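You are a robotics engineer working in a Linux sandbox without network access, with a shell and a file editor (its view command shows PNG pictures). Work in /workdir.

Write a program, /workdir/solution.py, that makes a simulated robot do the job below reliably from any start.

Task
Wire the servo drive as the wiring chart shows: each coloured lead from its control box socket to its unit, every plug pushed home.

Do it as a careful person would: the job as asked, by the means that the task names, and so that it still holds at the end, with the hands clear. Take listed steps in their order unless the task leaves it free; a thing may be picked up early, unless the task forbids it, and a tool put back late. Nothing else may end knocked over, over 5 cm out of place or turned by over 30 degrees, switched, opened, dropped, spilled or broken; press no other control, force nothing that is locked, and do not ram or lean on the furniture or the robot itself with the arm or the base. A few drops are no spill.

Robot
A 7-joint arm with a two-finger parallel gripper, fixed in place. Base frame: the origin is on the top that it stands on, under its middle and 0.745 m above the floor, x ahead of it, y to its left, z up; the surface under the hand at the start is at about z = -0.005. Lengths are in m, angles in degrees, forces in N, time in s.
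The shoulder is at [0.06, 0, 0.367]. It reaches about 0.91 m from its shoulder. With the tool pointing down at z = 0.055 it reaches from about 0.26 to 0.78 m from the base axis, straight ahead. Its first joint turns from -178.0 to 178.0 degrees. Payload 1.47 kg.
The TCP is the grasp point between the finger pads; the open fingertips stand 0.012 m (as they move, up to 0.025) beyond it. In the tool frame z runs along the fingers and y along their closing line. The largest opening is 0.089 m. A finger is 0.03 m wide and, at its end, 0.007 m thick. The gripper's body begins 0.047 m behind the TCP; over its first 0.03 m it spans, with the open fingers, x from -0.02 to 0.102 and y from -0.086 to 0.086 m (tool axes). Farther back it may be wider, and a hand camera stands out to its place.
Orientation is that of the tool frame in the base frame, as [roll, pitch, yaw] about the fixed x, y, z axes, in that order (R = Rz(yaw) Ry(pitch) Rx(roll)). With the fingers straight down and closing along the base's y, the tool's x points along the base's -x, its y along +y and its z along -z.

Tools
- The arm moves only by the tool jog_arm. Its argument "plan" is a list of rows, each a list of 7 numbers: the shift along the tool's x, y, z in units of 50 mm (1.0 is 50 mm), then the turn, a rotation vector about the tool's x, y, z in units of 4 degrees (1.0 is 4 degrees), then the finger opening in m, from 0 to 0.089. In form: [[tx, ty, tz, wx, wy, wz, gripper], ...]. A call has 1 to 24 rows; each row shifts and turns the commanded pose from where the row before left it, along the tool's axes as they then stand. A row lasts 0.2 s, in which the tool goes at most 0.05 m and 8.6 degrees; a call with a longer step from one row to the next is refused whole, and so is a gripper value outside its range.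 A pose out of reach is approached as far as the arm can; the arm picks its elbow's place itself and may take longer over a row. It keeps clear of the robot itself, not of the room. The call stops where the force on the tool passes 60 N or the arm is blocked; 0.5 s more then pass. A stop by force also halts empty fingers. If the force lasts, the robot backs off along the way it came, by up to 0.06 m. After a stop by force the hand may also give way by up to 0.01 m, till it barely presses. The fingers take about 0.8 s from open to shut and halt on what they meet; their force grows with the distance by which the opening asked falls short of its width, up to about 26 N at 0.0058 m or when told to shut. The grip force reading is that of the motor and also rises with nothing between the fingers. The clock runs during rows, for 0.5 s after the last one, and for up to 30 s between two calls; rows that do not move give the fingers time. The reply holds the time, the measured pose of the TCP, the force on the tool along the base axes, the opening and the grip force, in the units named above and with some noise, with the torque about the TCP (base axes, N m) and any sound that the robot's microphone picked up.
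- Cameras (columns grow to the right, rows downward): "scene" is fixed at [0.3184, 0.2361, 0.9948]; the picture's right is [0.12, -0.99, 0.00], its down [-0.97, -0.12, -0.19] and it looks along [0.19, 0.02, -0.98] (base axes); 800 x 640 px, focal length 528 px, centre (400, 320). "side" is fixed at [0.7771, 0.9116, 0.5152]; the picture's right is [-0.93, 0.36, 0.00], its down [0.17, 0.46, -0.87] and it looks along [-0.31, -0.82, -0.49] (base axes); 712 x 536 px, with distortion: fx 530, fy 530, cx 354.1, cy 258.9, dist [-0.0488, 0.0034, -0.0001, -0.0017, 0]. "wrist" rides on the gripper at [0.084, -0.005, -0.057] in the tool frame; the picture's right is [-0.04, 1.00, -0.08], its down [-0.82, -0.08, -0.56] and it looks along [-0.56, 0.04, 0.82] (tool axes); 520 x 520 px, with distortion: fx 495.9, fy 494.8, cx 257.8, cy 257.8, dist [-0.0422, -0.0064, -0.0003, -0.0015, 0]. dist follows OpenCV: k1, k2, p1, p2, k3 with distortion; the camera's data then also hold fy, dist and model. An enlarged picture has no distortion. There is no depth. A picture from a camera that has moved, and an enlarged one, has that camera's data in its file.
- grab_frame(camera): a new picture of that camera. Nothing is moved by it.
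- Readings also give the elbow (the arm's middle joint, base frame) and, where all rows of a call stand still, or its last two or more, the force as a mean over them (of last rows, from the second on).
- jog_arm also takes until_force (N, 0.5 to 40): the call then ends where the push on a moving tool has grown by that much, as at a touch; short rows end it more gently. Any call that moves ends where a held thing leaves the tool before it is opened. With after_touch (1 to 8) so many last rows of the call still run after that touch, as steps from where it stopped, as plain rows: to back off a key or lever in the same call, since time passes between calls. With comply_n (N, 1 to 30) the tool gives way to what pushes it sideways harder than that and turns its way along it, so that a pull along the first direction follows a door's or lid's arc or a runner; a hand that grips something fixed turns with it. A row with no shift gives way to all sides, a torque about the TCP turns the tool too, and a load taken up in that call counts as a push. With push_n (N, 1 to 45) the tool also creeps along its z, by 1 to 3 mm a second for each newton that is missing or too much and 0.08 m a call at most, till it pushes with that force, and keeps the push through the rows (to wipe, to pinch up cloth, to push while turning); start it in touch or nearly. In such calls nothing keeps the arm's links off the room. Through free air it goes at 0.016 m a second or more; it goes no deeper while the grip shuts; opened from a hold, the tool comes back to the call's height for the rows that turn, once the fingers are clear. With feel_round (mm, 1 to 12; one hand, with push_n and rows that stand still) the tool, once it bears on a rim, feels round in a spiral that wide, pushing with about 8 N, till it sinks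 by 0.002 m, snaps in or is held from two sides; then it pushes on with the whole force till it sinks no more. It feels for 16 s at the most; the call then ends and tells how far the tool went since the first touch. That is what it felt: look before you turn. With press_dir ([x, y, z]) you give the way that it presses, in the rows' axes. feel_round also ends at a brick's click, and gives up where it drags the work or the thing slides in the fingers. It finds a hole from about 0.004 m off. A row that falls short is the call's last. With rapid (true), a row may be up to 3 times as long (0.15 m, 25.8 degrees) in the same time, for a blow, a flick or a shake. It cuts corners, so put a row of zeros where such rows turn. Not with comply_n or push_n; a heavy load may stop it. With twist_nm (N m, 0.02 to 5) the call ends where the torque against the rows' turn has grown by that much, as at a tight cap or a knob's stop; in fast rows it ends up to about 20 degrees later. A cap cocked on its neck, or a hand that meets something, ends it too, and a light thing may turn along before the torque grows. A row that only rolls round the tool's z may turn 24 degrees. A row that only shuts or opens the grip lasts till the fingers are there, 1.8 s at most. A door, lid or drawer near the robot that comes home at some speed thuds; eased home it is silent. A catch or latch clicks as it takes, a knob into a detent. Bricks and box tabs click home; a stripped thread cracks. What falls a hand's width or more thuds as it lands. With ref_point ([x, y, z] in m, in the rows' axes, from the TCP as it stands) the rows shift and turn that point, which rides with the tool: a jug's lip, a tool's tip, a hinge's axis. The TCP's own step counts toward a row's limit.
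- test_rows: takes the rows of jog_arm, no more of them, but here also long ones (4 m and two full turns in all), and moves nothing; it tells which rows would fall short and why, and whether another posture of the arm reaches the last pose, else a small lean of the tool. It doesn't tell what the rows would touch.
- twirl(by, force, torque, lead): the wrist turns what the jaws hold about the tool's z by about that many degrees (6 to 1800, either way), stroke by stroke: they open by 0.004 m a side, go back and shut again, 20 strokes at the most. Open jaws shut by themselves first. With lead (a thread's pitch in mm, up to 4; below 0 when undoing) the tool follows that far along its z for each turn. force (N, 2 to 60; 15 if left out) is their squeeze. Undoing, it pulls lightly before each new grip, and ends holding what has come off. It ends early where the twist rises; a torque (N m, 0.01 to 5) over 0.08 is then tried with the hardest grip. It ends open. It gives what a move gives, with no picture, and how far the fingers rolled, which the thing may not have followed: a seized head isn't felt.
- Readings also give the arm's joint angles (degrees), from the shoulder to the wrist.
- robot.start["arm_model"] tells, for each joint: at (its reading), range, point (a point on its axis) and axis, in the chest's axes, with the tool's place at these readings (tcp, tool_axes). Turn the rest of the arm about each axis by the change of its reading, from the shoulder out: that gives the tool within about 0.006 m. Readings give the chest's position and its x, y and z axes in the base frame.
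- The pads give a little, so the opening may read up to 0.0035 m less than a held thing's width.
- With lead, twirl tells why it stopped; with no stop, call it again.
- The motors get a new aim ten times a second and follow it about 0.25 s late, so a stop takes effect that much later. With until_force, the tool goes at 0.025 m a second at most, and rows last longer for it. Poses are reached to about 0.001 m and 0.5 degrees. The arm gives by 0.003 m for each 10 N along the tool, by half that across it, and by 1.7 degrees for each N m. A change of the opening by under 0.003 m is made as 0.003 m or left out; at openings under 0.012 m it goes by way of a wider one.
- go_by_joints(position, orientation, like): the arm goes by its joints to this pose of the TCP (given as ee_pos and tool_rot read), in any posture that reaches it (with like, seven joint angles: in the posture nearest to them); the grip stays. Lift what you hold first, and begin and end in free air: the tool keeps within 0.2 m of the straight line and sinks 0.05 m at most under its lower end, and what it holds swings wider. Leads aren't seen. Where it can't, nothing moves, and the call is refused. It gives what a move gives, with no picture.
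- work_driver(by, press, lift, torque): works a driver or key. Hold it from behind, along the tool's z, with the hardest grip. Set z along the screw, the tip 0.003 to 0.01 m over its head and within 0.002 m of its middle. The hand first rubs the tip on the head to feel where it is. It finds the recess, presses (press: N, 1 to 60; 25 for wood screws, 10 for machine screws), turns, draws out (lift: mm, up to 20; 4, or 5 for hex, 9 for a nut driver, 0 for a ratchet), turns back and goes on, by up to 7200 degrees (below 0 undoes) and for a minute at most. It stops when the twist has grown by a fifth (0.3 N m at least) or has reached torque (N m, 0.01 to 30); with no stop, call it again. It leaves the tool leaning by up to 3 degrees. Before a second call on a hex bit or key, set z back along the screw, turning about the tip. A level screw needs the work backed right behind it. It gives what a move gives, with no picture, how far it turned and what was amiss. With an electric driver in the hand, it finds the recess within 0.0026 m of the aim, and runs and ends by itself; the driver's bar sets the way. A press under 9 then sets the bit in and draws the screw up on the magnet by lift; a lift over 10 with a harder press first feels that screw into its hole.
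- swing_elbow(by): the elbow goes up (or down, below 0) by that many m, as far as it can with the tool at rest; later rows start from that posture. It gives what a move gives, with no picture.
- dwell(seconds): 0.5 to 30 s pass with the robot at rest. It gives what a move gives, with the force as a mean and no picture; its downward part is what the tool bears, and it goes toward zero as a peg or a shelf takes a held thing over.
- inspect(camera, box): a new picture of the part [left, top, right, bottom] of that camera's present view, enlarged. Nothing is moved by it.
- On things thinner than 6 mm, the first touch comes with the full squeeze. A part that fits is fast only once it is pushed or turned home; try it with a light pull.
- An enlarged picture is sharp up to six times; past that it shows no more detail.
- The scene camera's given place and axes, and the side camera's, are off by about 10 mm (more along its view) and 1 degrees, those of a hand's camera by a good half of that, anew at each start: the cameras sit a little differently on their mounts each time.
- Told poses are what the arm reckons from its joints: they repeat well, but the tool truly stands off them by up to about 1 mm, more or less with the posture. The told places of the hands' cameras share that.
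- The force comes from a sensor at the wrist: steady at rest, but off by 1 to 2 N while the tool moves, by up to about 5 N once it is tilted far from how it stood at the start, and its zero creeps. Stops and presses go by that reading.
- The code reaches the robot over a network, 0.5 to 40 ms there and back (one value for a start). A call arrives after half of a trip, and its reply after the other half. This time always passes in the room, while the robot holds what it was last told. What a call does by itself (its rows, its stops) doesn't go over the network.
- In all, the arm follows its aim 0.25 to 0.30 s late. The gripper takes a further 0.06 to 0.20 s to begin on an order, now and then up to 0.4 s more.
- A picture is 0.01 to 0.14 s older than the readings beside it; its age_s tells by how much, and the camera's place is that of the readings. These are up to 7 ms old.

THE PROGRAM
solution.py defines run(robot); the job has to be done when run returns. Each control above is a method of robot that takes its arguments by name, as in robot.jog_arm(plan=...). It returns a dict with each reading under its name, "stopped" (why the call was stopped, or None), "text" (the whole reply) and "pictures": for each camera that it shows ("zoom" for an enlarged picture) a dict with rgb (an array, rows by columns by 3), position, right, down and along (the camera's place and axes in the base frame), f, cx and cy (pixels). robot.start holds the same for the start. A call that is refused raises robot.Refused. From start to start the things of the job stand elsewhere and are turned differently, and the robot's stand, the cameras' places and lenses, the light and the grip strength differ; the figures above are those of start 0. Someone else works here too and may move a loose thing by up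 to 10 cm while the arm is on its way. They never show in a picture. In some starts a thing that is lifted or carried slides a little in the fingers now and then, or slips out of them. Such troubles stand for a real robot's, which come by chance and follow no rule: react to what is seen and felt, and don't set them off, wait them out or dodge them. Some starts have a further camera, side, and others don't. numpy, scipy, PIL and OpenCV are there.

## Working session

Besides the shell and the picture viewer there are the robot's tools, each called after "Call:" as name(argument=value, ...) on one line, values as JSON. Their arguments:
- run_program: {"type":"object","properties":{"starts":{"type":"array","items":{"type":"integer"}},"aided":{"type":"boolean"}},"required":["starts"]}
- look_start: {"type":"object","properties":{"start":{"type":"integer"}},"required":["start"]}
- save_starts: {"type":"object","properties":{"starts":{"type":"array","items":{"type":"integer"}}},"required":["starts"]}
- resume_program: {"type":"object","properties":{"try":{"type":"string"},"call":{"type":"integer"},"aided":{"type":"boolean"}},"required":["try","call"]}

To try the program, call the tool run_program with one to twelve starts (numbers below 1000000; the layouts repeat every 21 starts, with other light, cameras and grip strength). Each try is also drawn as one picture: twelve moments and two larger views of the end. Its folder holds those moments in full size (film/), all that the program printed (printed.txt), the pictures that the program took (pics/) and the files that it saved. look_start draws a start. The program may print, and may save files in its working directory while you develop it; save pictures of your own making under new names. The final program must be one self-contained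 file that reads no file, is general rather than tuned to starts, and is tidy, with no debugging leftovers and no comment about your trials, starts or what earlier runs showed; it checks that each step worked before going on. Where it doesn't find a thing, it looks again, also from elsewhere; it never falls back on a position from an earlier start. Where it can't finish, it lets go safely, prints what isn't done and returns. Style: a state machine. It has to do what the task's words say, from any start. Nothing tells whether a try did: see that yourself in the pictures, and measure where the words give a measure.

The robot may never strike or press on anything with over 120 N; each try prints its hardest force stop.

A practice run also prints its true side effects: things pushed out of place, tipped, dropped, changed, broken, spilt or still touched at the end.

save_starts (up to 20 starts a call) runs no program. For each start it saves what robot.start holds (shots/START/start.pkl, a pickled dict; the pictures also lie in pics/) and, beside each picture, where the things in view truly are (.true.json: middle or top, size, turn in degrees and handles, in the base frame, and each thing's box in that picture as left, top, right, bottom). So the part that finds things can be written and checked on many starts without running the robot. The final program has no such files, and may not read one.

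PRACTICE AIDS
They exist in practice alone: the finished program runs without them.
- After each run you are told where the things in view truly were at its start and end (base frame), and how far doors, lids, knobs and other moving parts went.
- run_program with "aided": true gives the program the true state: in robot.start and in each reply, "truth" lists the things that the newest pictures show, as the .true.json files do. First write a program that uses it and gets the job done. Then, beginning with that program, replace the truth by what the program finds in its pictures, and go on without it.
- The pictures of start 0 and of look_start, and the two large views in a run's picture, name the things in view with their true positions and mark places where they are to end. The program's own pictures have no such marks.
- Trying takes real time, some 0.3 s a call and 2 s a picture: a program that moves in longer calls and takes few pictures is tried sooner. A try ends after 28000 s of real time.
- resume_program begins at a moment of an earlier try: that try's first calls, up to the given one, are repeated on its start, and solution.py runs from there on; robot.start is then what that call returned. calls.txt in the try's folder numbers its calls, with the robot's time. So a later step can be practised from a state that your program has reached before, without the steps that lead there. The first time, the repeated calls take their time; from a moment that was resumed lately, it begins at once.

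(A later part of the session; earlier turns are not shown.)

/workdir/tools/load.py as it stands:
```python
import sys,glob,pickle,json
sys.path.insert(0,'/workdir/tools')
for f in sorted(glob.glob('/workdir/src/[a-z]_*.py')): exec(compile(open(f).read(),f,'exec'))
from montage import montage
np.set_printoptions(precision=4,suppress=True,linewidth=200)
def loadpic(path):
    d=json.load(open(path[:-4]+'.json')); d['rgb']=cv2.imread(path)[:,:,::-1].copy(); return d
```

```bash
cd /workdir && cat src/h_job.py
```

```text
# ----------------------------------------------------------------------------------------------------- the job

class Job:
    """The state machine. Each state is a method that returns the next state, or raises Trouble."""

    def __init__(self, robot):
        self.robot = robot
        self.arm = Arm(robot)
        self.row = self.room = self.move = None
        self.sockets = {}           # 0 to 3 on the control box and 4 to 7 on the units, each from the left
        self.labels = []
        self.wiring = {}            # for each colour its two sockets, the one that is farther from the robot first
        self.seated = {}            # for each socket with a plug in it, the move that put it there
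        self.laid = None            # the colour of the lead that has just been laid out anew
        self.pluggings, self.layings, self.pushes = Counter(), Counter(), Counter()
        self.offsets = [(0.0, 0.0005)]      # how far right of and over their reckoned places the holes were felt
        self.holding = False
        self.no_load = np.zeros((2, 3))
        self.troubles = 0
        self.fresh_start = self.find_row

    @property
    def near(self):
        """1 if the robot stands to the right of the row's middle, else -1."""
        return np.sign(self.row.local(self.arm.shoulder)[0])

    def open_sockets(self, colour):
        return [socket for socket in self.wiring[colour] if socket not in self.seated]

    def socket_frame(self, socket):
        return Frame(self.sockets[socket], self.row.heading)

    def run(self):
        state = self.find_row
        while state:
            self.robot.note('STATE', state.__name__)
            try:
                state = state()
            except (Trouble, self.robot.Refused) as trouble:
                print(self.robot.n, end=' '); self.robot.note('TROUBLE', trouble); self.robot.side('trouble')
                print(f"{state.__name__}: {trouble}")
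                self.troubles += 1
                state = self.recover if self.troubles <= MOST_TROUBLES else self.report

    # Getting about.

    def way_to(self, pose):
        """The way to a pose, straight or over whatever is between."""
        ends = [self.arm.aim, pose]
        needed = min(0.015, 0.9 * self.room.clearance(ends, self.arm.opening))
        for height in (0.0, 0.16, 0.24, 0.3):
            way = [end.shifted((height - end.at[2]) * UP) for end in ends if end.at[2] < height] + [pose]
            if self.room.clearance(self.arm.steps(way, 0.02, 10)[0], self.arm.opening) >= needed:
                return way
        raise Trouble("there is no free way")

    def travel(self, pose):
        self.arm.go(*self.way_to(pose), settle=2)

    def go_to_middle(self):
        arm = self.arm
        arm.opening = WIDE
        middle = Pose(self.row.world([0, -0.17, 0.3]), self.row.heading)
        there = arm.move(*self.way_to(middle))
        if not there:
            arm.move(replace(arm.aim, at=middle.at))
        if arm.twisted or not there:
            arm.swing_to(middle)

    def view_of(self, target, distance, turn=0.0, lean=0.0, roll=0.0):
        """A picture of the target, from as near to that attitude as the arm gets; None if it gets nowhere near.
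        After a trouble the things are seen from another distance."""
        arm = self.arm
        distance *= (1.0, 1.07, 0.94)[self.troubles % 3]
        for tried in sorted(range(-50, 51, 5), key=lambda tried: abs(tried - roll)):
            pose = arm.looking_at(target, distance, Pose(target, self.row.heading + turn, lean, tried))
            if arm.reaches(pose, 0.032) and pose.at[2] > 0.08 and self.room.clearance([pose], WIDE) > 0.025:
                return arm.look() if arm.move(*self.way_to(pose), settle=2) else self.go_to_middle()
        return None

    def hand_mask(self, view):
        return view.covered([self.arm.pose.world(corners(*box)) for box in finger_boxes(self.arm.width - 0.004)[:6]])

    def overview(self):
        """Looks over the table. A plug that is no longer in its socket counts as loose again."""
        self.go_to_middle()
        views = []
        for across in (-0.28, 0.28, 0):
            view = self.view_of(self.row.world([across * self.near, -0.2, 0]), 0.5, lean=-10)
            if view:
                views.append((view, self.hand_mask(view)))
        if self.arm.twisted:
            self.go_to_middle()
        for view, hand in views:
            masks = colour_masks(view)
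            for socket, move in list(self.seated.items()):
                body = grid(self.socket_frame(socket).world([0, -BODY / 2, 0]), *self.row.axes[:2], 0.008, 0.02, 0.002)
                if view.shows(body).all() and view.marks(body, masks[move.colour] | hand).mean() < 0.2:
                    print('gone', move.colour, socket)
                    self.unseat(socket)
        table = Table(views, self.row, self.room, self.row.world([0, -0.2, 0]), 1.04, 0.56)
        self.robot.draw(self, table, views)
        return table

    def unseat(self, socket):
        del self.seated[socket], self.room.plugs[socket], self.pushes[socket]

    # States that find things.

    def find_row(self):
        """Finds the control box in the scene picture, with the arm drawn aside if need be, and then from close by."""
        arm = self.arm
        for swing in (0, 50, -100, None):
            view = View(self.robot.grab_frame(camera="scene")["pictures"]["scene"])
            middle = view.eye + view.axes[2] * (BOX_HEIGHT - view.eye[2]) / view.axes[2, 2]
            score, row = find_control_box(view, middle, 1.2, 0.004, range(0, 360, 4))
            if score > 0.7:
                break
            if swing is None:
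                raise Trouble("the control box is not to be seen")
            drawn_in = arm.shoulder + 0.3 * toward(arm.azimuth(arm.aim.at) + swing) + 0.1 * UP
            arm.go(arm.aim.shifted((drawn_in - arm.aim.at) * UP), Pose(drawn_in, arm.aim.heading + swing))
        azimuth = arm.azimuth(row.origin)
        self.row = row = Frame(row.origin, azimuth + (row.heading - azimuth) % 360)
        self.room = Room(row, UNIT_PLACES)
        middle, top = row.world([[0, -0.17, 0.3], [0, UNIT_DEPTH / 2, BOX_HEIGHT]])
        arm.go(arm.aim.shifted(min(0, -0.03 - row.local(arm.aim.at)[1]) * row.axes[1]))
        arm.move(Pose(middle, 180 + arm.azimuth(middle) - np.clip(arm.wrist_turn(arm.aim), -120, 120)))
        arm.swing_to(Pose(middle, row.heading))
        view = self.view_of(top, 0.33) or arm.look()
        score, self.row = find_control_box(view, top, 0.36, 0.0015, row.heading + np.arange(-6, 7))
        self.robot.note('row score', score)
        if score < 0.62:
            raise Trouble("the control box is not where it seemed to be")
        self.room = Room(self.row, UNIT_PLACES)
        return self.measure_sockets

    def measure_sockets(self):
        """Sights the holes from many sides and distances, which also gives the error of the hand camera."""
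        arm, near = self.arm, self.near
        sightings, self.sockets, arm.camera_error = [], {}, np.zeros(6)

        def sight(numbers, across, width, height, aside, *viewpoint):
            middle, target = self.row.world([[across, 0, SOCKET_HEIGHT], [across + aside, 0, SOCKET_HEIGHT]])
            view = self.view_of(target, *viewpoint)
            holes = dict(zip(numbers, find_holes(view, self.row, middle, width, height, len(numbers)) if view else []))
            if len(holes) == len(numbers):
                new = [(number, view.picture, view.project(hole)) for number, hole in holes.items()]
                *fit, misses = adjust(sightings + new, self.row, holes | self.sockets, arm.camera_error)
                self.robot.note('misses', misses.round(1))
                if misses.max() < 6:
                    self.row, self.sockets, arm.camera_error = fit
                    sightings.extend(new)

        for viewpoint in ((0, 0.26, 0, 25), (0, 0.2, 0, 25), (-0.08, 0.35, 0, 25), (0.08, 0.35, 0, 25),
                          (0, 0.26, 30, 15, -30), (0, 0.26, 30, 10, 30), (0, 0.26, -25, 15, 30), (0, 0.26, -25, 10, -30)):
            sight((0, 1, 2, 3), 0.0, 0.165, 0.03 if sightings else 0.04, *viewpoint)
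        for side, numbers in ((-1, (4, 5)), (1, (6, 7))):
            self.go_to_middle()
            viewpoints = ((0.26, -25, 22), (0.3, -15, 5), (0.22, -15, 12)) if side == near else (
                (0.22, 0, 25), (0.26, 25, 25), (0.32, 10, 20))
            for distance, turn, lean in viewpoints:
                sight(numbers, 0.227 * side, 0.19, 0.016, 0, distance, turn * near, lean)
        if any(sum(seen == number for seen, _, _ in sightings) < (5 if number < 4 else 2) for number in range(8)):
            raise Trouble("not all sockets were found")
        print('cal', (arm.camera_error * 1000).round(1), len(sightings), (self.row.local([self.sockets[n] for n in range(8)])[:, 0] * 1000).round(1))
        self.labels = [[] for _ in range(8)]
        for number, picture, _ in sightings:
            label = socket_label(View(picture, arm.camera_error), self.row, self.sockets[number], number < 4)
            if label is not None:
                self.labels[number].append(label)
        self.room = Room(self.row, [self.row.local(self.sockets[number])[0] for number in range(4, 8)])
        return self.read_chart

    def read_chart(self):
        """Matches the letters and names on the chart with those over the sockets."""
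        self.go_to_middle()
        for across, distance, lean in ((0, 0.5, 52), (-0.1, 0.55, 48), (0.1, 0.55, 48), (0, 0.42, 58)):
            target = self.row.world([across, 0.16, 0.28])
            view = self.view_of(target, distance, lean=lean)
            bars = chart_bars(view, grid(target, self.row.axes[0], -UP, 0.8, 0.4, 0.001)) if view else []
            if sorted(colour for colour, _ in bars) != sorted(COLOURS):
                continue
            letters, names = chart_lines(view, bars)
            outlets, units = pair_up(letters, self.labels[:4]), pair_up(names, self.labels[4:])
            if outlets is not None and units is not None:
                for (colour, _), *pair in zip(bars, outlets.tolist(), (units + 4).tolist()):
                    self.wiring[colour] = sorted(pair, key=lambda n: self.near * self.row.local(self.sockets[n])[0])
                self.robot.note(self.wiring)
                return self.touch_table
        raise Trouble("the chart could not be read")

    def touch_table(self):
        """Feels for the table's height on a free spot."""
        arm, things = self.arm, self.overview().points(COLOURS)
        spots = grid(self.row.world([0, -0.15, 0]), *self.row.axes[:2], 0.24, 0.2, 0.02).reshape(-1, 3)
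        spot = max(spots, key=lambda spot: min(gap(spot, things), 0.06) - 0.05 * gap(spot, self.row.origin))
        pose = Pose(spot + TIP * UP, self.row.heading)
        arm.opening = 0.02
        self.travel(pose.shifted(0.02 * UP))
        missed = arm.move(pose.shifted(-0.012 * UP), step=0.001, until_force=3)
        self.room.table = arm.pose.at[2] - TIP
        self.robot.note('table', self.room.table, self.row.origin[2], self.robot.table_z())
        arm.go(pose.shifted(0.1 * UP))
        if missed or abs(self.room.table - spot[2]) > 0.005:
            raise Trouble("the table is not where it seemed to be")
        self.fresh_start = self.survey
        return self.survey

    # States that handle the leads.

    def survey(self):
        if len(self.seated) == 8:
            return self.review
        self.move = move = Planner(self, self.overview()).choose()
        if not move:
            raise Trouble("no lead is seen that can be gripped")
        self.robot.note('MOVE', move.colour, move.socket)
        (self.pluggings if move.plug else self.layings)[move.colour] += 1
        self.troubles += self.layings[move.colour] > 2
        return self.approach if self.troubles < MOST_TROUBLES else self.report

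    def approach(self):
        """Looks at the lead from close over it and sets the grip right."""
        for _ in range(3):
            move = self.move
            self.arm.opening = 0.06
            self.travel(move.grip.backed(0.075))
            view = self.arm.look()
            table = Table([(view, self.hand_mask(view))], self.row, self.room, move.grip.at, 0.24, 0.24)
            self.move = Planner(self, table).refine(move)
            if not self.move:
                self.move = move; self.robot.keep('lost', self, view)
                raise Trouble("the lead is not where it was, or can't be gripped")
            if gap(self.move.grip.at, move.grip.at) < 0.008:
                return self.pick
        raise Trouble("the lead keeps moving")

    def take(self, grip, opening, closed=0.0):
        """Comes down along the fingers to a pose and closes them."""
        arm = self.arm
        arm.opening = opening
        arm.go(grip.backed(0.05), settle=4)
        self.no_load = arm.load
        arm.move(grip.backed(0.001), step=0.004, until_force=4)
        if norm(arm.pose.at - grip.at) > 0.006:
            self.robot.keep('met', self, arm.look())
            raise Trouble("the fingers met something")
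        arm.go_exactly(grip)
        arm.grip(closed)

    def pick(self):
        self.take(self.move.grip, self.move.opening)
        self.robot.keep('gripped', self, self.arm.look())
        self.check_hold()
        return self.carry if self.move.plug else self.lay_out

    def check_hold(self):
        least, most = (0.012, 0.0185) if self.move.plug else (0.0008, 0.0055)
        self.holding = least < self.arm.width < most
        if not self.holding:
            raise Trouble(f"the fingers don't hold the lead {self.arm.width}")

    def tow(self, *poses):
        """Takes the held lead as near to each pose as the arm gets. It goes on after a tug that does not last."""
        arm = self.arm
        for pose in poses:
            for tries_left in (2, 1, 0):
                arm.move(pose, step=0.02, until_force=TOW)
                self.check_hold()
                if not arm.reading["stopped"]:
                    break
                if norm(arm.load[0] - self.no_load[0]) > 2 or not tries_left:
                    raise Trouble("the lead has caught on something")

    def lay_out(self):
        arm, move = self.arm, self.move
        self.tow(arm.aim.backed(0.006), *move.way)
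        if arm.aim.at[2] > move.way[-1].at[2] + 0.01:
            raise Trouble("the arm fell short")
        self.laid, self.pluggings[move.colour] = move.colour, 0
        self.let_go()
        return self.survey

    def carry(self):
        """Takes the plug to its socket, allowing for where it has come to sit between the fingers."""
        arm, move = self.arm, self.move
        middle = np.r_[move.plug.frame.origin[:2], self.room.table + arm.width / 2]
        front = arm.pose.local(middle + move.plug.length / 2 * toward(arm.pose.heading)) * [1, 0, 1]
        for home in move.homes:
            home = home.placing(front, self.sockets[move.socket])
            before = home.shifted(-(PIN + 0.008) * self.row.axes[1])
            way = arm.aim.backed(0.085), before.backed(0.045), before
            if arm.can_follow(*way, home):
                self.move = replace(move, homes=(home,))
                self.tow(*way)
                self.robot.keep('carried', self, arm.look())
                return self.find_hole
        raise Trouble("the arm can't take the plug to its socket from here")

    def short_of_home(self):
        return (self.move.homes[0].at - self.arm.pose.at) @ self.row.axes[1]

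    def press(self, push):
        """One step toward pushing the plug with that force, giving way to what pushes or tilts its pin."""
        arm, home = self.arm, self.move.homes[0]
        right, ahead, _ = self.row.axes
        pin = home.local(self.sockets[self.move.socket] + 0.7 * PIN * ahead)
        force, torque = arm.load - self.no_load
        tilt = 7.0 * (torque - np.cross(arm.pose.axes @ pin, force))
        error = force + push * ahead
        attitude = replace(arm.aim, heading=np.clip(arm.aim.heading + tilt[2], home.heading - 6, home.heading + 6),
                           lean=np.clip(arm.aim.lean + tilt @ right, home.lean - 4, home.lean + 10))
        shift = 0.00025 * (error + (error @ ahead) * ahead)
        arm.move(attitude.placing(pin, arm.aim.world(pin) + shift), step=0.002, settle=3)
        self.robot.pressed(self, push, pin)
        if arm.width < 0.002:
            self.check_hold()

    def find_hole(self):
        """Tries the pin where the hole is expected, going by the plugs so far, and then round it, till it goes in."""
        arm, home = self.arm, self.move.homes[0]
        right, ahead, _ = self.row.axes
        rings = [(0.0, 0)] + [(0.0023, angle) for angle in (90, 270, 30, 150, 330, 210)]
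        rings += [(0.0043, angle) for angle in (90, 60, 120, 270)]
        arm.sounds = ""
        for radius, angle in rings:
            across, up = radius * toward(angle)[:2] + np.median(self.offsets, 0)
            target = home.shifted(across * right + up * UP)
            arm.go_exactly(target.shifted(-(PIN + 0.008) * ahead), step=0.004)
            self.no_load = arm.load
            arm.move(target, step=0.002, until_force=3)
            arm.move(arm.aim, settle=2)
            touch = self.short_of_home()
            for push in (6, 9, 12, 14, 14):
                self.press(push)
                if self.short_of_home() < max(touch - 0.0025, PIN / 2):
                    self.offsets.append(self.row.axes[::2] @ (arm.pose.at - home.at))
                    return self.push_home
            print('not in', self.robot.n, self.move.colour, self.move.socket, round(touch, 4), end='; ')
            arm.go(arm.pose.shifted(-0.005 * ahead), step=0.003)
            self.check_hold()
        raise Trouble("the pin does not find the hole")

    def push(self, most):
        """Pushes harder and harder till the plug snaps in, and eases off again."""
        for push in [*range(16, most + 1, 4), most]:
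            if "snap" not in self.arm.sounds and self.short_of_home() > -PIN / 2:
                self.press(push)
        self.arm.move(self.arm.pose, step=0.002, settle=2)
        self.press(2)
        self.press(0)
        self.robot.inserted(self)

    def push_home(self):
        move = self.move
        self.seated[move.socket], self.holding = move, False
        self.room.add_plug(move.socket, self.socket_frame(move.socket))
        self.push(self.robot.most(self))
        self.let_go()
        return self.check_plug

    def stand_off(self):
        """Looks how far the plug of the present move stands off its socket."""
        move = self.move
        self.arm.opening = 0.06
        for height in (0.075, 0.11):
            self.travel(move.homes[0].backed(height))
            view = self.arm.look()
            reach = plug_reach(view, move.colour, self.socket_frame(move.socket))
            self.robot.keep('seated', self, view); self.robot.note('OFF', move.colour, move.socket, reach and round(1000 * (reach - BODY * gap(self.sockets[0], self.sockets[3]) / (3 * SOCKET_PITCH)), 1))
            if reach:
                return reach - BODY * gap(self.sockets[0], self.sockets[3]) / (3 * SOCKET_PITCH)
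        self.unseat(move.socket)
        raise Trouble(f"the {move.colour} plug is not in its socket")

    def check_plug(self):
        move = self.move
        if self.stand_off() > HOME:
            return self.push_again
        self.laid, self.pluggings[move.colour], self.layings[move.colour] = None, 0, 0
        return self.survey

    def push_again(self):
        """Grips a plug that is not home anew and pushes it: by its body, and next time from behind its shoulder.
        The third time it is given up, to be drawn out and laid down."""
        arm, move = self.arm, self.move
        ahead = self.row.axes[1]
        self.troubles += 1
        self.pushes[move.socket] += 1
        print('push again', self.robot.n, move.colour, move.socket)
        behind, closed = (0.026, 0.0105) if self.pushes[move.socket] == 2 else (0.0, 0.0)
        self.take(move.homes[0].shifted(-(self.stand_off() + behind) * ahead), 0.024, closed)
        if self.pushes[move.socket] > 2:
            self.check_hold()
            self.unseat(move.socket)
            raise Trouble(f"the {move.colour} plug does not go home")
        arm.sounds = ""
        for push in (4, 8, 12):
            self.press(push)
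        self.push(44)
        arm.move(arm.aim.shifted(-behind / 6 * ahead))
        self.let_go()
        return self.check_plug

    def let_go(self):
        self.holding = False
        self.arm.grip(max(0.024, self.arm.opening))
        self.arm.move(self.arm.aim.backed(0.06), step=0.02, until_force=TOW)

    # States that begin anew, or end.

    def recover(self):
        """Lays a held lead back where it was taken, or else where it is, and gets the hand clear."""
        arm, move = self.arm, self.move
        arm.move(arm.pose, step=0.002)
        if self.holding:
            way = [move.grip.backed(0.003)]
            if move.plug and gap(arm.aim.at, move.homes[0].at) < 2 * PIN:
                out = arm.aim.shifted((self.short_of_home() - 2 * PIN) * self.row.axes[1])
                arm.move(out, step=0.003)
                way = [out.backed(0.045), move.grip.backed(0.085)] + way
            if not arm.move(*way, step=0.02, until_force=TOW):
                arm.move(arm.aim.shifted((way[-1].at - arm.aim.at) * UP), step=0.004, until_force=TOW)
        if self.holding or arm.aim.at[2] < 0.12:
            self.let_go()
        return self.fresh_start if self.troubles < MOST_TROUBLES else self.report

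    def review(self):
        """Looks at every plug once more, from close by."""
        for self.move in list(self.seated.values()):
            self.go_to_middle()
            if self.stand_off() > HOME:
                return self.push_again
        self.go_to_middle()
        return self.report

    def report(self):
        undone = [colour for colour in COLOURS if colour not in self.wiring or self.open_sockets(colour)]
        print(f"Not done: {', '.join(undone)} not wired." if undone else "All four leads are wired.")


def run(robot):
    Job(robot).run()
```

```bash
cd /workdir && cat src/dev.py tools/build.sh tools/off.py
```

```text
# ---- development only
import pickle, time, traceback
np.set_printoptions(precision=4, suppress=True, linewidth=200)
class Spy:
    def __init__(s, robot):
        s._r = robot; s.start = robot.start; s.Refused = robot.Refused; s.n = 0; s.log = []; s.f = open('trace.txt', 'w'); s.truth = robot.start.get('truth', []); s.kept = [dict(tag='start', n=-1, start={**robot.start, 'pictures': {'wrist': robot.start['pictures']['wrist']}})]; s.presses = []
    def note(s, *a):
        print(*a, file=s.f, flush=True)
    def __getattr__(s, name):
        def call(**kw):
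            r = getattr(s._r, name)(**kw); s.n += 1
            skip = ('t:', 'ee_pos', 'tool_rot', 'contact_force', 'torque:', 'grip_width', 'gripper_force', 'joint', 'elbow', 'chest', 'taken', 'mean force')
            extra = [l[:110] for l in r['text'].split('\n') if not l.startswith(skip)]
            opts = {k: (len(v) if k == 'plan' else v) for k, v in kw.items() if k not in ('press_dir', 'like', 'position', 'orientation')}
            s.note(' ', s.n, name, opts, *([r['t'], r['ee_pos'], r['tool_rot'], 'F', r['contact_force'], 'g', r['grip_width'], 'q', [round(q) for q in r['joint angles']]] if 'ee_pos' in r else []), extra)
            s.log.append(dict(n=s.n, name=name, kw=kw, reply={k: v for k, v in r.items() if k != 'pictures'}))
            if r['pictures'] and 'truth' in r: s.truth = r['truth']
            return r
        return call
    def table_z(s):
        return [t['foot_top_z'][0] for t in s.truth if 'plug' in t['name']][:3]
    def keep(s, tag, job, view):
        m = job.move
        s.kept.append(dict(tag=tag, n=s.n, colour=m.colour, socket=m.socket, pose=vars(job.arm.pose), grip=vars(m.grip), way=[vars(p) for p in m.way + m.homes[:1]], plug=m.plug and (m.plug.frame.origin, m.plug.frame.heading, m.plug.length), width=job.arm.width, err=job.arm.camera_error, truth=s.truth, picture=view.picture))
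    def most(s, job):
        return 12 if len(job.seated) in (2,) else 32
    def pressed(s, job, push, pin):
        arm, home, A = job.arm, job.move.homes[0], job.row.axes
        f, t = arm.load - job.no_load
        m = t - np.cross(arm.pose.axes @ pin, f)
        s.presses.append((push, *((arm.pose.world(pin) - home.world(pin)) @ A.T * 1000).round(1), *(f @ A.T).round(1), *(m @ A.T)[[0, 2]].round(2), round(arm.pose.lean - home.lean, 1), round(arm.pose.heading - home.heading, 1), arm.width * 1000))
    def inserted(s, job):
        s.note('INSERT', s.n, job.move.colour, job.move.socket, 'roll', job.move.homes[0].roll, 'first', np.array(s.presses[0][1:4]), 'end', np.array(s.presses[-1])[[1, 2, 3, 9, 10]], 'max', -min(p[5] for p in s.presses), job.arm.sounds)
        s.note(np.array(s.presses)); s.presses = []
        if 'snap' not in job.arm.sounds: print('no snap', s.n, job.move.colour, job.move.socket)
    def side(s, tag):
        if 'side' in s.start['pictures']:
            cv2.imwrite(f'side{s.n:04d}.png', s.grab_frame(camera='side')['pictures']['side']['rgb'][:, :, ::-1])
    def draw(s, job, table, views):
        places = grid(job.row.world([0, -0.19, job.room.table - job.row.origin[2]]), job.row.axes[0], -job.row.axes[1], 0.84, 0.56, 0.0015)
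        im = np.zeros(places.shape, np.uint8); best = np.full(places.shape[:2], np.inf)
        for view, hand in views:
            off = np.where(view.shows(places) & ~view.marks(places, hand), norm(view.project(places) - view.centre), np.inf)
            im[off < best] = view.sample(places)[off < best]; best = np.minimum(best, off)
        px = lambda p: (int((job.row.local(p)[0] + 0.42) / 0.0015), int((0.09 - job.row.local(p)[1]) / 0.0015))
        for p in table.plugs:
            cv2.line(im, px(p.frame.origin), px(p.frame.world([0, 0.035, 0])), (255, 0, 255), 1)
        for c in COLOURS:
            for q in table.line(c)[:99 * bool(job.open_sockets(c))]: cv2.circle(im, px(q), 1, (255, 255, 255), -1)
        cv2.imwrite(f'plan{s.n:04d}.png', im[:, :, ::-1])
        s.kept.append(dict(tag='table', n=s.n, row=vars(job.row), sockets=job.sockets, seated=set(job.seated), wiring=job.wiring, z=job.room.table, err=job.arm.camera_error, views=[(v.picture, h) for v, h in views], aim=vars(job.arm.aim)))
    def close(s):
        pickle.dump(s.log, open('log.pkl', 'wb')); pickle.dump(s.kept, open('kept.pkl', 'wb'))
_run = run
def run(robot):
    robot = Spy(robot)
    try: _run(robot)
    finally: robot.close()
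#!/bin/sh
cd /workdir; if [ "$1" = final ]; then cat src/[a-z]_*.py > solution.py; else cat src/[a-z]_*.py src/dev.py > solution.py; fi; python -m py_compile solution.py
exec(open('/workdir/tools/load.py').read())
class Fake:
    def __init__(s,start): s.start=start
    def note(s,*a): print(*a)
def restore(d,n):
    K=pickle.load(open(f'/workdir/runs/{d}/kept.pkl','rb'))
    T=[k for k in K if k['tag']=='table' and k['n']<=n][-1]
    st=[k for k in K if k['tag']=='start']
    st=st[0]['start'] if st else pickle.load(open(f"/workdir/shots/{d.split('start')[1]}/start.pkl",'rb'))
    job=Job(Fake(st)); job.row=Frame(**T['row']); job.sockets=T['sockets']; job.wiring=T['wiring']; job.arm.camera_error=T['err']
    job.room=Room(job.row,[job.row.local(job.sockets[i])[0] for i in range(4,8)]); job.room.table=T['z']
    job.seated={s:None for s in T['seated']}
    for s in job.seated: job.room.plugs[s]=(job.socket_frame(s),(-PLUG_RADIUS,-BODY-BOOT,-PLUG_RADIUS),(PLUG_RADIUS,0,PLUG_RADIUS))
    def table(): return Table([(View(p,T['err']),h) for p,h in T['views']],job.row,job.room,job.row.world([0,-.2,0]),1.04,.56)
    return job,table,{k['n']:k for k in K}
def close(job,k):
    view=View(k['picture'],k['err']); P=Pose(**k['pose'])
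    hand=view.covered([P.world(corners(*b)) for b in finger_boxes(k['width']-.004)[:6]])
    return view,hand,Table([(view,hand)],job.row,job.room,k['grip']['at'],.24,.24)
```

```bash
cd /workdir && cat src/c_row.py src/d_room.py src/f_chart.py
```

```text
# --------------------------------------------------------------------------------------- the units and sockets

def find_control_box(view, middle, size, step, headings):
    """Matches the top of the control box, with its display and keys. Gives the score and the frame of the row:
    on the table, at the middle of the box's front, heading into the box."""
    places = grid(middle, toward(0), toward(90), size, size, step)
    image = np.log(view.sample(places).mean(2) + 10.0)
    shown = view.shows(places)
    patch = grid(np.zeros(3), toward(0), toward(90), 0.19, 0.19, step)
    best = (-1.0, None)
    for heading in headings:
        right, ahead, _ = np.moveaxis(Frame(np.zeros(3), heading).local(patch), -1, 0)
        top = (abs(right) < 0.086) & (abs(ahead) < 0.033)
        display = (abs(right + 0.026) < 0.031) & (abs(ahead + 0.007) < 0.014)
        keys = (abs(ahead - 0.024) < 0.006) & (abs(right % 0.042 - 0.021) < 0.013)
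        light = ~(display | keys)
        weight = top / top.sum()
        pattern = (light - light[top].mean()) / light[top].std() * weight
        variance = np.maximum(correlate(image ** 2, weight) - correlate(image, weight) ** 2, 0)
        score = correlate(image, pattern) / np.sqrt(variance + 0.02) * shown
        if score.max() > best[0]:
            front = places[peak(score)] - UNIT_DEPTH / 2 * toward(heading) - BOX_HEIGHT * UP
            best = (float(score.max()), Frame(front, float(heading)))
    return best


def hole_scores(view, places, step):
    """How well each place of a front face is ringed, all round, by the edge of a dark hole."""
    image = cv2.GaussianBlur(np.log(view.sample(places).mean(2) + 12.0).astype(np.float32), (0, 0), 0.0003 / step)
    down, across = np.gradient(image, step * 1000)
    best = np.zeros_like(image)
    for radius in np.array([0.92, 1.0, 1.08]) * SOCKET_RADIUS / step:
        edges = []
        for angle in np.arange(0, 360, 11.25):
            x, y, _ = toward(angle)
            shift = np.array([[1, 0, -x * radius], [0, 1, -y * radius]])
            edges.append(cv2.warpAffine((x * across + y * down).astype(np.float32), shift, image.shape[::-1]))
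        best = np.maximum(best, np.mean(edges, 0) - 0.8 * np.std(edges, 0))
    return best * view.shows(places, 14)


def find_holes(view, row, middle, width, height, count):
    """The places of the best few holes on a part of the front faces, from left to right."""
    step = 0.0004
    places = grid(middle, row.axes[0], -UP, width, height, step)
    score = hole_scores(view, places, step)
    found = []
    while len(found) < count and score.max() > 0.015:
        r, c = peak(score)
        near = np.s_[max(r - 3, 0):r + 4, max(c - 3, 0):c + 4]
        weight = np.maximum(score[near] - 0.5 * score[r, c], 0)
        found.append((places[near] * weight[..., None]).sum((0, 1)) / weight.sum())
        score[:, max(c - 70, 0):c + 70] = 0
    return sorted(found, key=lambda place: row.local(place)[0])


def adjust(sightings, row, sockets, camera_error):
    """Fits the line of sockets and the hand camera's error to sightings (socket, picture, pixel).
    Gives the row, the sockets, the error and each sighting's miss in pixels."""
    numbers = sorted(sockets)

    def model(x):
        frame = Frame(row.world(x[6:9]), row.heading + np.degrees(x[9]))
        offsets = x[10:].reshape(-1, 3)
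        return frame, {n: frame.world(offset + SOCKET_HEIGHT * UP) for n, offset in zip(numbers, offsets)}

    def misses(x):
        places = model(x)[1]
        return np.array([View(picture, x[:6]).project(places[n]) - pixel for n, picture, pixel in sightings])

    def residuals(x):
        offsets = x[10:].reshape(-1, 3)
        return np.r_[misses(x).ravel() / 1.0, x[:3] / 0.005, x[3:6] / 0.01, x[6:9] / 0.03,
                     offsets[:, 1:].ravel() / 0.0005, offsets[:4, 0].sum() / 0.0005,
                     (np.diff(offsets[:4, 0]) - SOCKET_PITCH) / 0.003]

    start = np.r_[camera_error, np.zeros(4), np.ravel([[row.local(sockets[n])[0], 0, 0] for n in numbers])]
    x = least_squares(residuals, start, loss="soft_l1", f_scale=2.0, x_scale=0.001).x
    return *model(x), x[:6], norm(misses(x))


# ----------------------------------------------------------------------------------------------- room to move

def finger_boxes(opening):
    """The fingers as boxes (low and high corner) in the tool's axes."""
    tip, inner = TIP - 0.0125 * (opening / WIDE) ** 3, opening / 2
    parts = [(0.015, 0.007, -0.025, tip), (0.011, 0.012, -0.025, tip - 0.004), (0.014, 0.02, -0.047, tip - 0.036),
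             (0.008, 0.042, -0.085, tip - 0.055)]
    return [((-x, side * inner, top), (x, side * (inner + thick), end))
            for x, thick, top, end in parts for side in (-1, 1)]


@cache
def hand_points(opening):
    """Points that fill the fingers, the gripper's body, its camera and the wrist, in the tool's axes."""
    body = [((-0.02, -0.05, -0.08), (0.02, 0.05, -0.047)), ((-0.03, -0.05, -0.1), (0.03, 0.05, -0.08)),
            ((-0.04, -0.05, -0.29), (0.04, 0.05, -0.1)), ((-0.056, -0.02, -0.125), (-0.03, 0.02, -0.082)),
            ((0.075, -0.02, -0.085), (0.112, 0.02, -0.047))]
    return np.array([point for low, high in finger_boxes(opening) + body for point in
                     product(*(np.linspace(a, b, int(abs(b - a) / 0.025) + 2) for a, b in zip(low, high)))])


def distance_to(boxes, points):
    """Each point's distance from the nearest of the boxes, which are given as (frame, low corner, high corner)."""
    distance = np.full(np.shape(points)[:-1], np.inf)
    for frame, low, high in boxes:
        local = frame.local(points)
        distance = np.minimum(distance, norm(np.maximum(np.maximum(low - local, local - high), 0)))
    return distance


class Room:
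    """What the hand has to keep clear of, as boxes."""

    def __init__(self, row, unit_places):
        base = Frame(np.zeros(3), 90.0)
        self.table = row.origin[2]
        self.bodies = [(row, (-0.093, 0, 0), (0.093, UNIT_DEPTH, BOX_HEIGHT + 0.004))]
        self.bodies += [(row, (u - 0.042, 0, 0), (u + 0.042, UNIT_DEPTH, 0.076)) for u in unit_places]
        self.fittings = [(row, (u - half, 0.005, 0.07), (u + half, UNIT_DEPTH, top))
                         for u in unit_places for half, top in ((0.047, 0.135), (0.02, 0.17))]
        self.stand = [(base, (-0.145, -0.13, -0.02), (0.14, 0.225, 0.102)), (base, (-0.04, -0.1, 0), (0.16, 0.1, 0.45))]
        self.chart = [(row, (-0.45, 0.09, 0), (0.45, 0.5, 0.42)), (row, (-2, 0.2, 0), (2, 1, 2))]
        self.plugs = {}

    @property
    def boxes(self):
        return self.bodies + self.fittings + self.stand + self.chart + list(self.plugs.values())

    def add_plug(self, socket, frame):
        self.plugs[socket] = frame, (-PLUG_RADIUS, -BODY - BOOT, -PLUG_RADIUS), (PLUG_RADIUS, 0, PLUG_RADIUS)

    def clearance(self, poses, opening):
        hand = hand_points(opening)
        points = np.array([pose.world(hand) for pose in poses])
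        over_table = points[:, hand[:, 2] < -0.02, 2].min() - self.table
        return min(distance_to(self.boxes, points).min(), over_table)


def solids(boxes, margin=0.0):
    return [frame.world(corners(np.array(low) - margin, np.array(high) + margin)) for frame, low, high in boxes]


# --------------------------------------------------------------------------------------------------- the chart

def ink(grey, dark):
    """The upright strokes, dark or light, of a grey image."""
    image = cv2.GaussianBlur(np.log(grey + 10.0).astype(np.float32), (0, 0), 1.2)
    return (image - ndimage.gaussian_filter1d(image, 6, 1)) * (-1 if dark else 1)


def socket_label(view, row, socket, on_control_box):
    """The letter or name over a socket; None where the picture does not show it."""
    places = grid(socket + 0.021 * UP, row.axes[0], -UP, 0.018 if on_control_box else 0.07, 0.02, 0.0005)
    return ink(view.sample(places).mean(2), on_control_box) if view.shows(places).all() else None


def chart_bars(view, places):
    """The chart's coloured bars from top to bottom, each as its colour and the places of its two ends."""
    step = norm(places[0, 1] - places[0, 0])
    bars = []
    for colour, mask in colour_masks(view).items():
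        labels = patches(view.marks(places, mask))
        for n, (rows, columns) in enumerate(ndimage.find_objects(labels)):
            length = columns.stop - columns.start
            if not 0.08 < length * step < 0.28 or rows.stop - rows.start > 0.45 * length:
                continue
            cells = np.argwhere(labels == n + 1)
            along = (cells[:, 1] - columns.start) / length
            left, middle, right = (cells[abs(along - at) < 0.07] for at in (0.07, 0.5, 0.93))
            if min(len(left), len(right)) > 1.5 * len(middle):
                bars.append((colour, np.array([places[tuple(end.T)].mean(0) for end in (left, right)])))
    return sorted(bars, key=lambda bar: -bar[1][:, 2].mean())


def chart_lines(view, bars):
    """For each line of the chart, the letter to the left of its bar and the name to the right."""
    ends = np.array([[end, line] for line in range(len(bars)) for end in (0.07, 0.93)])
    to_pixels = cv2.findHomography(ends, view.project(np.concatenate([bar[1] for bar in bars])))[0]
    grey = view.rgb.mean(2).astype(np.float32)

    def read(line, left, right):
        cells = np.stack(np.meshgrid(np.arange(left, right, 0.006), line + np.linspace(-0.6, 0.6, 60)), -1)
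        pixels = cv2.perspectiveTransform(cells.astype(np.float32), to_pixels)
        return ink(cv2.remap(grey, pixels, None, cv2.INTER_LINEAR, borderMode=cv2.BORDER_REPLICATE), True)

    return [read(line, -0.36, 0.0) for line in range(4)], [read(line, 0.85, 1.85) for line in range(4)]


def likeness(printed, label):
    """How well the label, at the best of its sizes, matches a part of the printed image."""
    sizes = product(np.arange(0.45, 1.0, 0.02) * printed.shape[1], np.arange(0.4, 0.95, 0.17) * printed.shape[0])
    return max(cv2.matchTemplate(printed, cv2.resize(label, (int(width), int(height))), cv2.TM_CCOEFF_NORMED).max()
               for width, height in sizes)


def pair_up(printed, labels):
    """For each printed letter or name, the index of the socket that bears it; None where that is not clear."""
    alike = np.array([[max([likeness(line, label) for label in seen[-2:]], default=0) for seen in labels]
                      for line in printed])
    lines, choice = linear_sum_assignment(-alike)
    return choice if np.sort(alike[lines, choice])[1] > 0.7 else None
```

```bash
cd /workdir && cat src/e_leads.py; cat tools/tr.sh tools/kept.py tools/ins.py; ls runs | tail -12
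```

```text
# --------------------------------------------------------------------------------------------------- the leads

def colour_masks(view):
    """For each lead colour, the mask of its pixels. The grey that fills most of the picture gives the white balance."""
    rgb = cv2.GaussianBlur(view.rgb.astype(np.float32), (0, 0), 0.6)
    value = rgb.max(2)
    grey = rgb[(value >= np.percentile(value, 35)) & (np.ptp(rgb, axis=2) < 0.3 * value)]
    if len(grey) > 100:
        rgb *= np.float32(150) / np.median(grey, 0)
    hue, saturation, value = cv2.split(cv2.cvtColor(rgb, cv2.COLOR_RGB2HSV))
    vivid = (saturation > np.maximum(0.2, 0.5 * cv2.dilate(saturation, disc(4)))) & (saturation * value > 14)
    bands = {"red": (355, 24), "yellow": (47, 22), "green": (132, 42), "blue": (220, 30)}
    return {colour: vivid & (abs(wrap(hue - middle)) < half) for colour, (middle, half) in bands.items()}


def disc(radius):
    size = 2 * max(1, int(round(radius))) + 1
    return cv2.getStructuringElement(cv2.MORPH_ELLIPSE, (size, size))


def morph(mask, operation, radius):
    return cv2.morphologyEx(mask.astype(np.uint8), operation, disc(radius)) > 0


def patches(mask):
    return ndimage.label(mask, np.ones((3, 3)))[0]


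def prism(radius, back, front):
    """An eight-sided bar along the second axis, with a flat side down."""
    ring = np.array([toward(22.5 + 45 * i) for i in range(8)]) * radius / np.cos(np.pi / 8)
    return np.array([[x, end, z] for end in (back, front) for x, z, _ in ring])


@dataclass(frozen=True)
class Plug:
    """A loose plug. Its frame is at the middle of its body and heads along its pin."""
    colour: str
    frame: Frame
    length: float
    miss: float

    @property
    def tail(self):
        return self.frame.world([0, -self.length / 2 - BOOT, 0])

    def outline(self):
        """Points round it on the table."""
        half = self.length / 2
        sides = [(side * PLUG_RADIUS, along, 0) for side in (-1, 0, 1) for along in np.linspace(-half, half, 6)]
        ends = [(side * 0.004, along, 0) for side in (-1, 1) for along in (half + PIN, half + PIN / 2, -half - BOOT)]
        return self.frame.world(sides + ends)


def fit_outline(view, mask, hidden, model, spread):
    """Fits a convex body, model(x) giving its corners, to the patch of the mask at model(0). The spread tells how
    far each x may stray. Gives x and the outline's mean miss in m, or None."""
    x = np.zeros(len(spread))
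    scale = view.focal[0] / norm(model(x).mean(0) - view.eye)
    thick = morph(mask, cv2.MORPH_OPEN, 0.0032 * scale)
    thick = morph(thick, cv2.MORPH_DILATE, 0.0012 * scale) & mask
    unsure = morph(np.pad(hidden[1:-1, 1:-1], 1, constant_values=True), cv2.MORPH_DILATE, 2)
    directions = np.array([toward(angle)[:2] for angle in range(0, 360, 10)])
    for margin in (0.005, 0.002):
        pixels = np.argwhere(thick & morph(view.covered([model(x)]), cv2.MORPH_DILATE, margin * scale))[:, ::-1]
        if len(pixels) < (0.008 * scale) ** 2:
            return None
        extremes = pixels[np.argmax(pixels @ directions.T, 0)]
        sure = ~unsure[extremes[:, 1], extremes[:, 0]]
        if sure.sum() < 8:
            return None
        seen = (extremes * directions).sum(1) + 0.3

        def misses(x):
            return ((view.project(model(x)) @ directions.T).max(0) - seen)[sure] / scale

        x = least_squares(lambda x: np.r_[misses(x) / 0.0008, x / spread], x, loss="soft_l1", x_scale=spread).x
    return x, float(np.abs(misses(x)).mean() + 0.001 * (1 - sure.mean()))


def plug_reach(view, colour, socket):
    """How far from a socket, given as a frame, a plug's coloured body meets its black boot; None without a plug."""
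    step = 0.0002
    places = grid(socket.world([0, -0.035, BOOT_RADIUS]), -socket.axes[1], socket.axes[0], 0.036, 0.005, step)
    coloured = view.marks(places, colour_masks(view)[colour]).mean(0) > 0.7
    score = np.correlate(coloured, np.repeat([1 / 40, -1 / 20], [40, 20]))
    return -socket.local(places[0, score.argmax() + 40])[1] if score.max() > 0.5 else None


def plug_guesses(body, dark, known, step):
    """Row, column and turn of the plugs in a plan view: a coloured bar with a black boot and a cable behind it."""
    def patch(half_width, back, front):
        return np.array(list(product(np.linspace(-half_width, half_width, 5), np.linspace(back, front, 7))))

    sides = np.array(list(product((-0.012, 0.012), np.linspace(-0.013, 0.013, 7))))
    parts = [(patch(0.0065, -0.013, 0.013), np.where(known, body, 0.5), 1.0), (sides, body, -0.4),
             (patch(0.006, 0.019, 0.025), body, -0.3), (patch(0.002, -0.023, -0.017), dark & known, 0.4),
             (patch(0.001, -0.034, -0.026), body, 0.2)]
    seeds = np.argwhere(ndimage.distance_transform_edt(body) * step > 0.0052)
    guesses = []
    while len(seeds) > 3 and len(guesses) < 2:
        scores = np.zeros((45, len(seeds)))
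        for i, (points, image, weight) in product(range(45), parts):
            offsets = (points @ Frame(np.zeros(3), 90 + 8 * i).axes[:2, :2])[:, ::-1] / step
            cells = np.clip((seeds[:, None] + offsets).round().astype(int), 0, np.array(body.shape) - 1)
            scores[i] += weight * image[cells[..., 0], cells[..., 1]].mean(1)
        i, k = peak(scores)
        if scores[i, k] < 0.95:
            break
        guesses.append((*seeds[k], 8 * i))
        seeds = seeds[norm(seeds - seeds[k]) * step > 0.014]
    return guesses


class Table:
    """The loose plugs and the cables, as one or more pictures show them."""
    STEP = 0.001

    def __init__(self, views, row, room, middle, width, depth):
        self.plugs = []
        self.level = room.table + CABLE_RADIUS
        places = grid(np.r_[middle[:2], self.level], *row.axes[:2], width, depth, self.STEP)
        nearest = np.full(places.shape[:2], np.inf)
        self.masks = {colour: np.zeros(places.shape[:2], bool) for colour in COLOURS}
        for view, hand in views:
            hidden = hand | view.covered(solids(room.bodies + list(room.plugs.values()), 0.003))
            masks = {colour: mask & ~hidden for colour, mask in colour_masks(view).items()}
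            known = view.shows(places) & (row.local(places)[..., 1] < 0.075) & ~view.marks(places, hidden)
            plugs = self.find_plugs(view, masks, hidden, places + (PLUG_RADIUS - CABLE_RADIUS) * UP, known, row)
            self.plugs += plugs
            bodies = view.covered([plug.frame.world(prism(0.01, -0.018, 0.018)) for plug in plugs])
            off_centre = np.where(known, norm(view.project(places) - view.centre), np.inf)
            better = off_centre < nearest
            nearest[better] = off_centre[better]
            for colour in COLOURS:
                self.masks[colour][better] = self.slender(view.marks(places, masks[colour] & ~bodies))[better]
        found, self.plugs = sorted(self.plugs, key=lambda plug: plug.miss), []
        for plug in found:
            if all(norm(plug.frame.origin - other.frame.origin) > 0.012 for other in self.plugs):
                self.plugs.append(plug)
        self.cables = {}
        for colour, mask in self.masks.items():
            labels = patches(mask)
            mask &= np.bincount(labels.ravel())[labels] > 30
            self.cables[colour] = places[::2, ::2][mask[::2, ::2]]

    def slender(self, mask):
        """A plan view without the patches that are too broad to be leads."""
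        labels = patches(mask)
        broad = cv2.distanceTransform(mask.astype(np.uint8), cv2.DIST_L2, 3) * self.STEP > 0.022
        return mask & ~np.isin(labels, np.unique(labels[broad]))

    def find_plugs(self, view, masks, hidden, places, known, row):
        value = view.sample(places).max(2)
        dark = value < 0.45 * np.median(value[known]) if known.any() else known
        plugs = []
        for colour, mask in masks.items():
            body = self.slender(view.marks(places, mask) & known)
            for r, c, turn in plug_guesses(body, dark & ~body, known, self.STEP):
                def frame(x):
                    return Frame(places[r, c] + [x[0], x[1], 0], row.heading + wrap(turn + x[2]))

                def model(x):
                    return frame(x).world(prism(PLUG_RADIUS + x[3], -(BODY + x[4]) / 2, (BODY + x[4]) / 2))

                fit = fit_outline(view, mask, hidden, model, np.array([0.01, 0.01, 15, 0.0005, 0.0015]))
                if fit and fit[1] < 0.0018:
                    plugs.append(Plug(colour, frame(fit[0]), BODY + fit[0][4], fit[1]))
        return plugs

    def loose(self, colour):
        return [plug for plug in self.plugs if plug.colour == colour][:2]

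    def lies_on(self, upper, lower):
        """Whether one cable breaks the line of another."""
        mask = self.masks[lower]
        bridges = morph(mask, cv2.MORPH_DILATE, 6) & morph(self.masks[upper], cv2.MORPH_DILATE, 3)
        return len(np.unique(patches(mask | bridges)[mask])) < patches(mask).max()

    def follow(self, colour, start, direction):
        """Points along a cable, about a centimetre apart."""
        line = [np.r_[start[:2], self.level]]
        while len(line) < 40:
            offsets = self.cables[colour] - line[-1]
            distance = norm(offsets)
            ahead = (distance > 0.008) & (distance < 0.04) & (offsets @ direction > 0.8 * distance)
            if not ahead.any():
                break
            step = offsets[ahead & (distance < distance[ahead].min() + 0.004)].mean(0)
            line.append(line[-1] + step)
            direction = step / norm(step)
        return line

    def stretch_at(self, colour, place, radius):
        """The middle and the direction of the stretch of a cable that is nearest to a place; None if none is near."""
        points = self.cables[colour]
        if not len(points) or norm((points - place)[:, :2]).min() > radius:
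            return None
        points = points[norm(points - points[norm(points - place).argmin()]) < 0.015]
        return points.mean(0), np.linalg.svd(points - points.mean(0))[2][0]

    def line(self, colour):
        """As much of a cable as can be followed, from a plug's tail or else from its largest patch."""
        lines = [self.follow(colour, plug.tail, -plug.frame.axes[1]) for plug in self.loose(colour)]
        if max(map(len, lines), default=0) < 15 and len(self.cables[colour]):
            labels = patches(self.masks[colour])[::2, ::2]
            labels = labels[labels > 0]
            largest = self.cables[colour][labels == np.bincount(labels).argmax()]
            start, direction = self.stretch_at(colour, largest[len(largest) // 2], 0.01)
            lines.append(self.follow(colour, start, -direction)[:0:-1] + self.follow(colour, start, direction))
        return np.reshape(max(lines, key=len, default=[]), (-1, 3))

    def points(self, colours):
        """Points of these leads' cables and loose plugs."""
        return np.concatenate([np.zeros((0, 3))] + [self.cables[colour] for colour in colours]
                              + [plug.outline() for plug in self.plugs if plug.colour in colours])


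#!/bin/sh
# tr.sh run from to
awk -v a=$2 -v b=$3 '{ if ($1 ~ /^[0-9]+$/) n=$1+0; if (n>=a && n<=b) print }' /workdir/runs/$1/trace.txt | sed "s/the force on the tool changed by as much as was asked.*/FORCE/; s/jog_arm //; s/'//g; s/out of reach, approached as far as the arm can/OOR/" | cut -c1-${4:-230}
import sys,pickle
exec(open('/workdir/tools/load.py').read())
ims=[];lab=[]
for spec in sys.argv[1:]:
    d,sel=spec.split(':'); sel=sel.split(',')
    for k in pickle.load(open(f'runs/{d}/kept.pkl','rb')):
        if 'picture' in k and (k['tag'] in sel or str(k['n']) in sel):
            ims.append(np.ascontiguousarray(k['picture']['rgb'][:,:,::-1])); lab.append(f"{d} {k['n']} {k['tag']} {k['colour']}")
montage(ims,'/tmp/m.png',min(len(ims),4),.75 if len(ims)>3 else 1,lab)
import sys,re
for spec in sys.argv[1:]:
    d,*idx=spec.split(':')
    t=open(f'runs/{d}/trace.txt').read()
    for i,m in enumerate(re.finditer(r'(INSERT (\d+)[^\n]*)\n(\[\[.*?\]\])',t,re.S)):
        o=re.search(r'OFF \S+ \d (\S+)',t[m.end():])
        if not idx or m.group(2) in idx[0].split(','): print(d,re.sub(r' +',' ',m.group(1))[7:],'off',o and o.group(1)[:7])
        if idx and m.group(2) in idx[0].split(','): print(re.sub(r' +',' ',m.group(3)))
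014_start2
014_start4
014_start6
015_start10
016_start1
016_start10
016_start11
016_start3
016_start5
016_start7
016_start8
016_start9
```

```bash
cd /workdir && ls runs/016_start9 | head -50; grep -n "MOVE\|TROUBLE" runs/016_start9/trace.txt | cut -c1-200
```

```text
calls.txt
film
film.png
kept.pkl
log.pkl
pics
plan0054.png
plan0067.png
plan0108.png
plan0176.png
plan0222.png
plan0261.png
plan0288.png
plan0333.png
plan0368.png
plan0378.png
plan0392.png
plan0403.png
plan0415.png
plan0431.png
plan0447.png
plan0459.png
plan0471.png
plan0483.png
printed.txt
side0368.png
side0380.png
side0392.png
side0403.png
side0417.png
side0433.png
side0447.png
side0459.png
side0471.png
solution.py
trace.txt
90:MOVES [('red', 0, np.float64(12.0)), ('red', None, np.float64(23.6)), ('blue', 1, np.float64(12.0)), ('blue', None, np.float64(28.0)), ('green', None, np.float64(52.0)), ('yellow', 6, np.float64(0.
91:MOVE yellow 6
151:MOVES [('red', 0, np.float64(12.0)), ('red', None, np.float64(23.6)), ('blue', 1, np.float64(12.0)), ('blue', None, np.float64(28.2)), ('green', None, np.float64(52.0)), ('yellow', 3, np.float64(-
152:MOVE yellow 3
253:MOVES [('red', 0, np.float64(12.0)), ('red', None, np.float64(23.1)), ('blue', 1, np.float64(12.0)), ('blue', None, np.float64(28.1)), ('green', None, np.float64(46.0))]
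254:MOVE red 0
320:MOVES [('red', 4, np.float64(-87.0)), ('red', None, np.int64(-78)), ('blue', 1, np.float64(12.0)), ('blue', None, np.float64(28.0)), ('green', None, np.float64(40.0))]
321:MOVE red 4
378:MOVES [('blue', None, np.float64(22.0)), ('green', None, np.float64(10.1))]
379:MOVE green None
411:MOVES [('green', 7, np.float64(-50.0)), ('green', None, np.float64(-30.6))]
412:MOVE green 7
479:MOVES [('green', 2, np.float64(-100.0)), ('green', None, np.int64(-90))]
480:MOVE green 2
533:MOVES []
534:TROUBLE no lead is seen that can be gripped
547:MOVES [('blue', None, np.float64(16.0))]
548:MOVE blue None
552:TROUBLE the lead is not where it was, or can't be gripped
567:MOVES []
568:TROUBLE no lead is seen that can be gripped
582:MOVES []
583:TROUBLE no lead is seen that can be gripped
598:MOVES [('blue', None, np.float64(24.1))]
599:MOVE blue None
603:TROUBLE the lead is not where it was, or can't be gripped
620:MOVES [('blue', None, np.float64(32.0))]
621:MOVE blue None
625:TROUBLE the lead is not where it was, or can't be gripped
642:MOVES []
643:TROUBLE no lead is seen that can be gripped
658:MOVES []
659:TROUBLE no lead is seen that can be gripped
674:MOVES []
675:TROUBLE no lead is seen that can be gripped
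690:MOVES [('blue', None, np.float64(40.0))]
691:MOVE blue None
```

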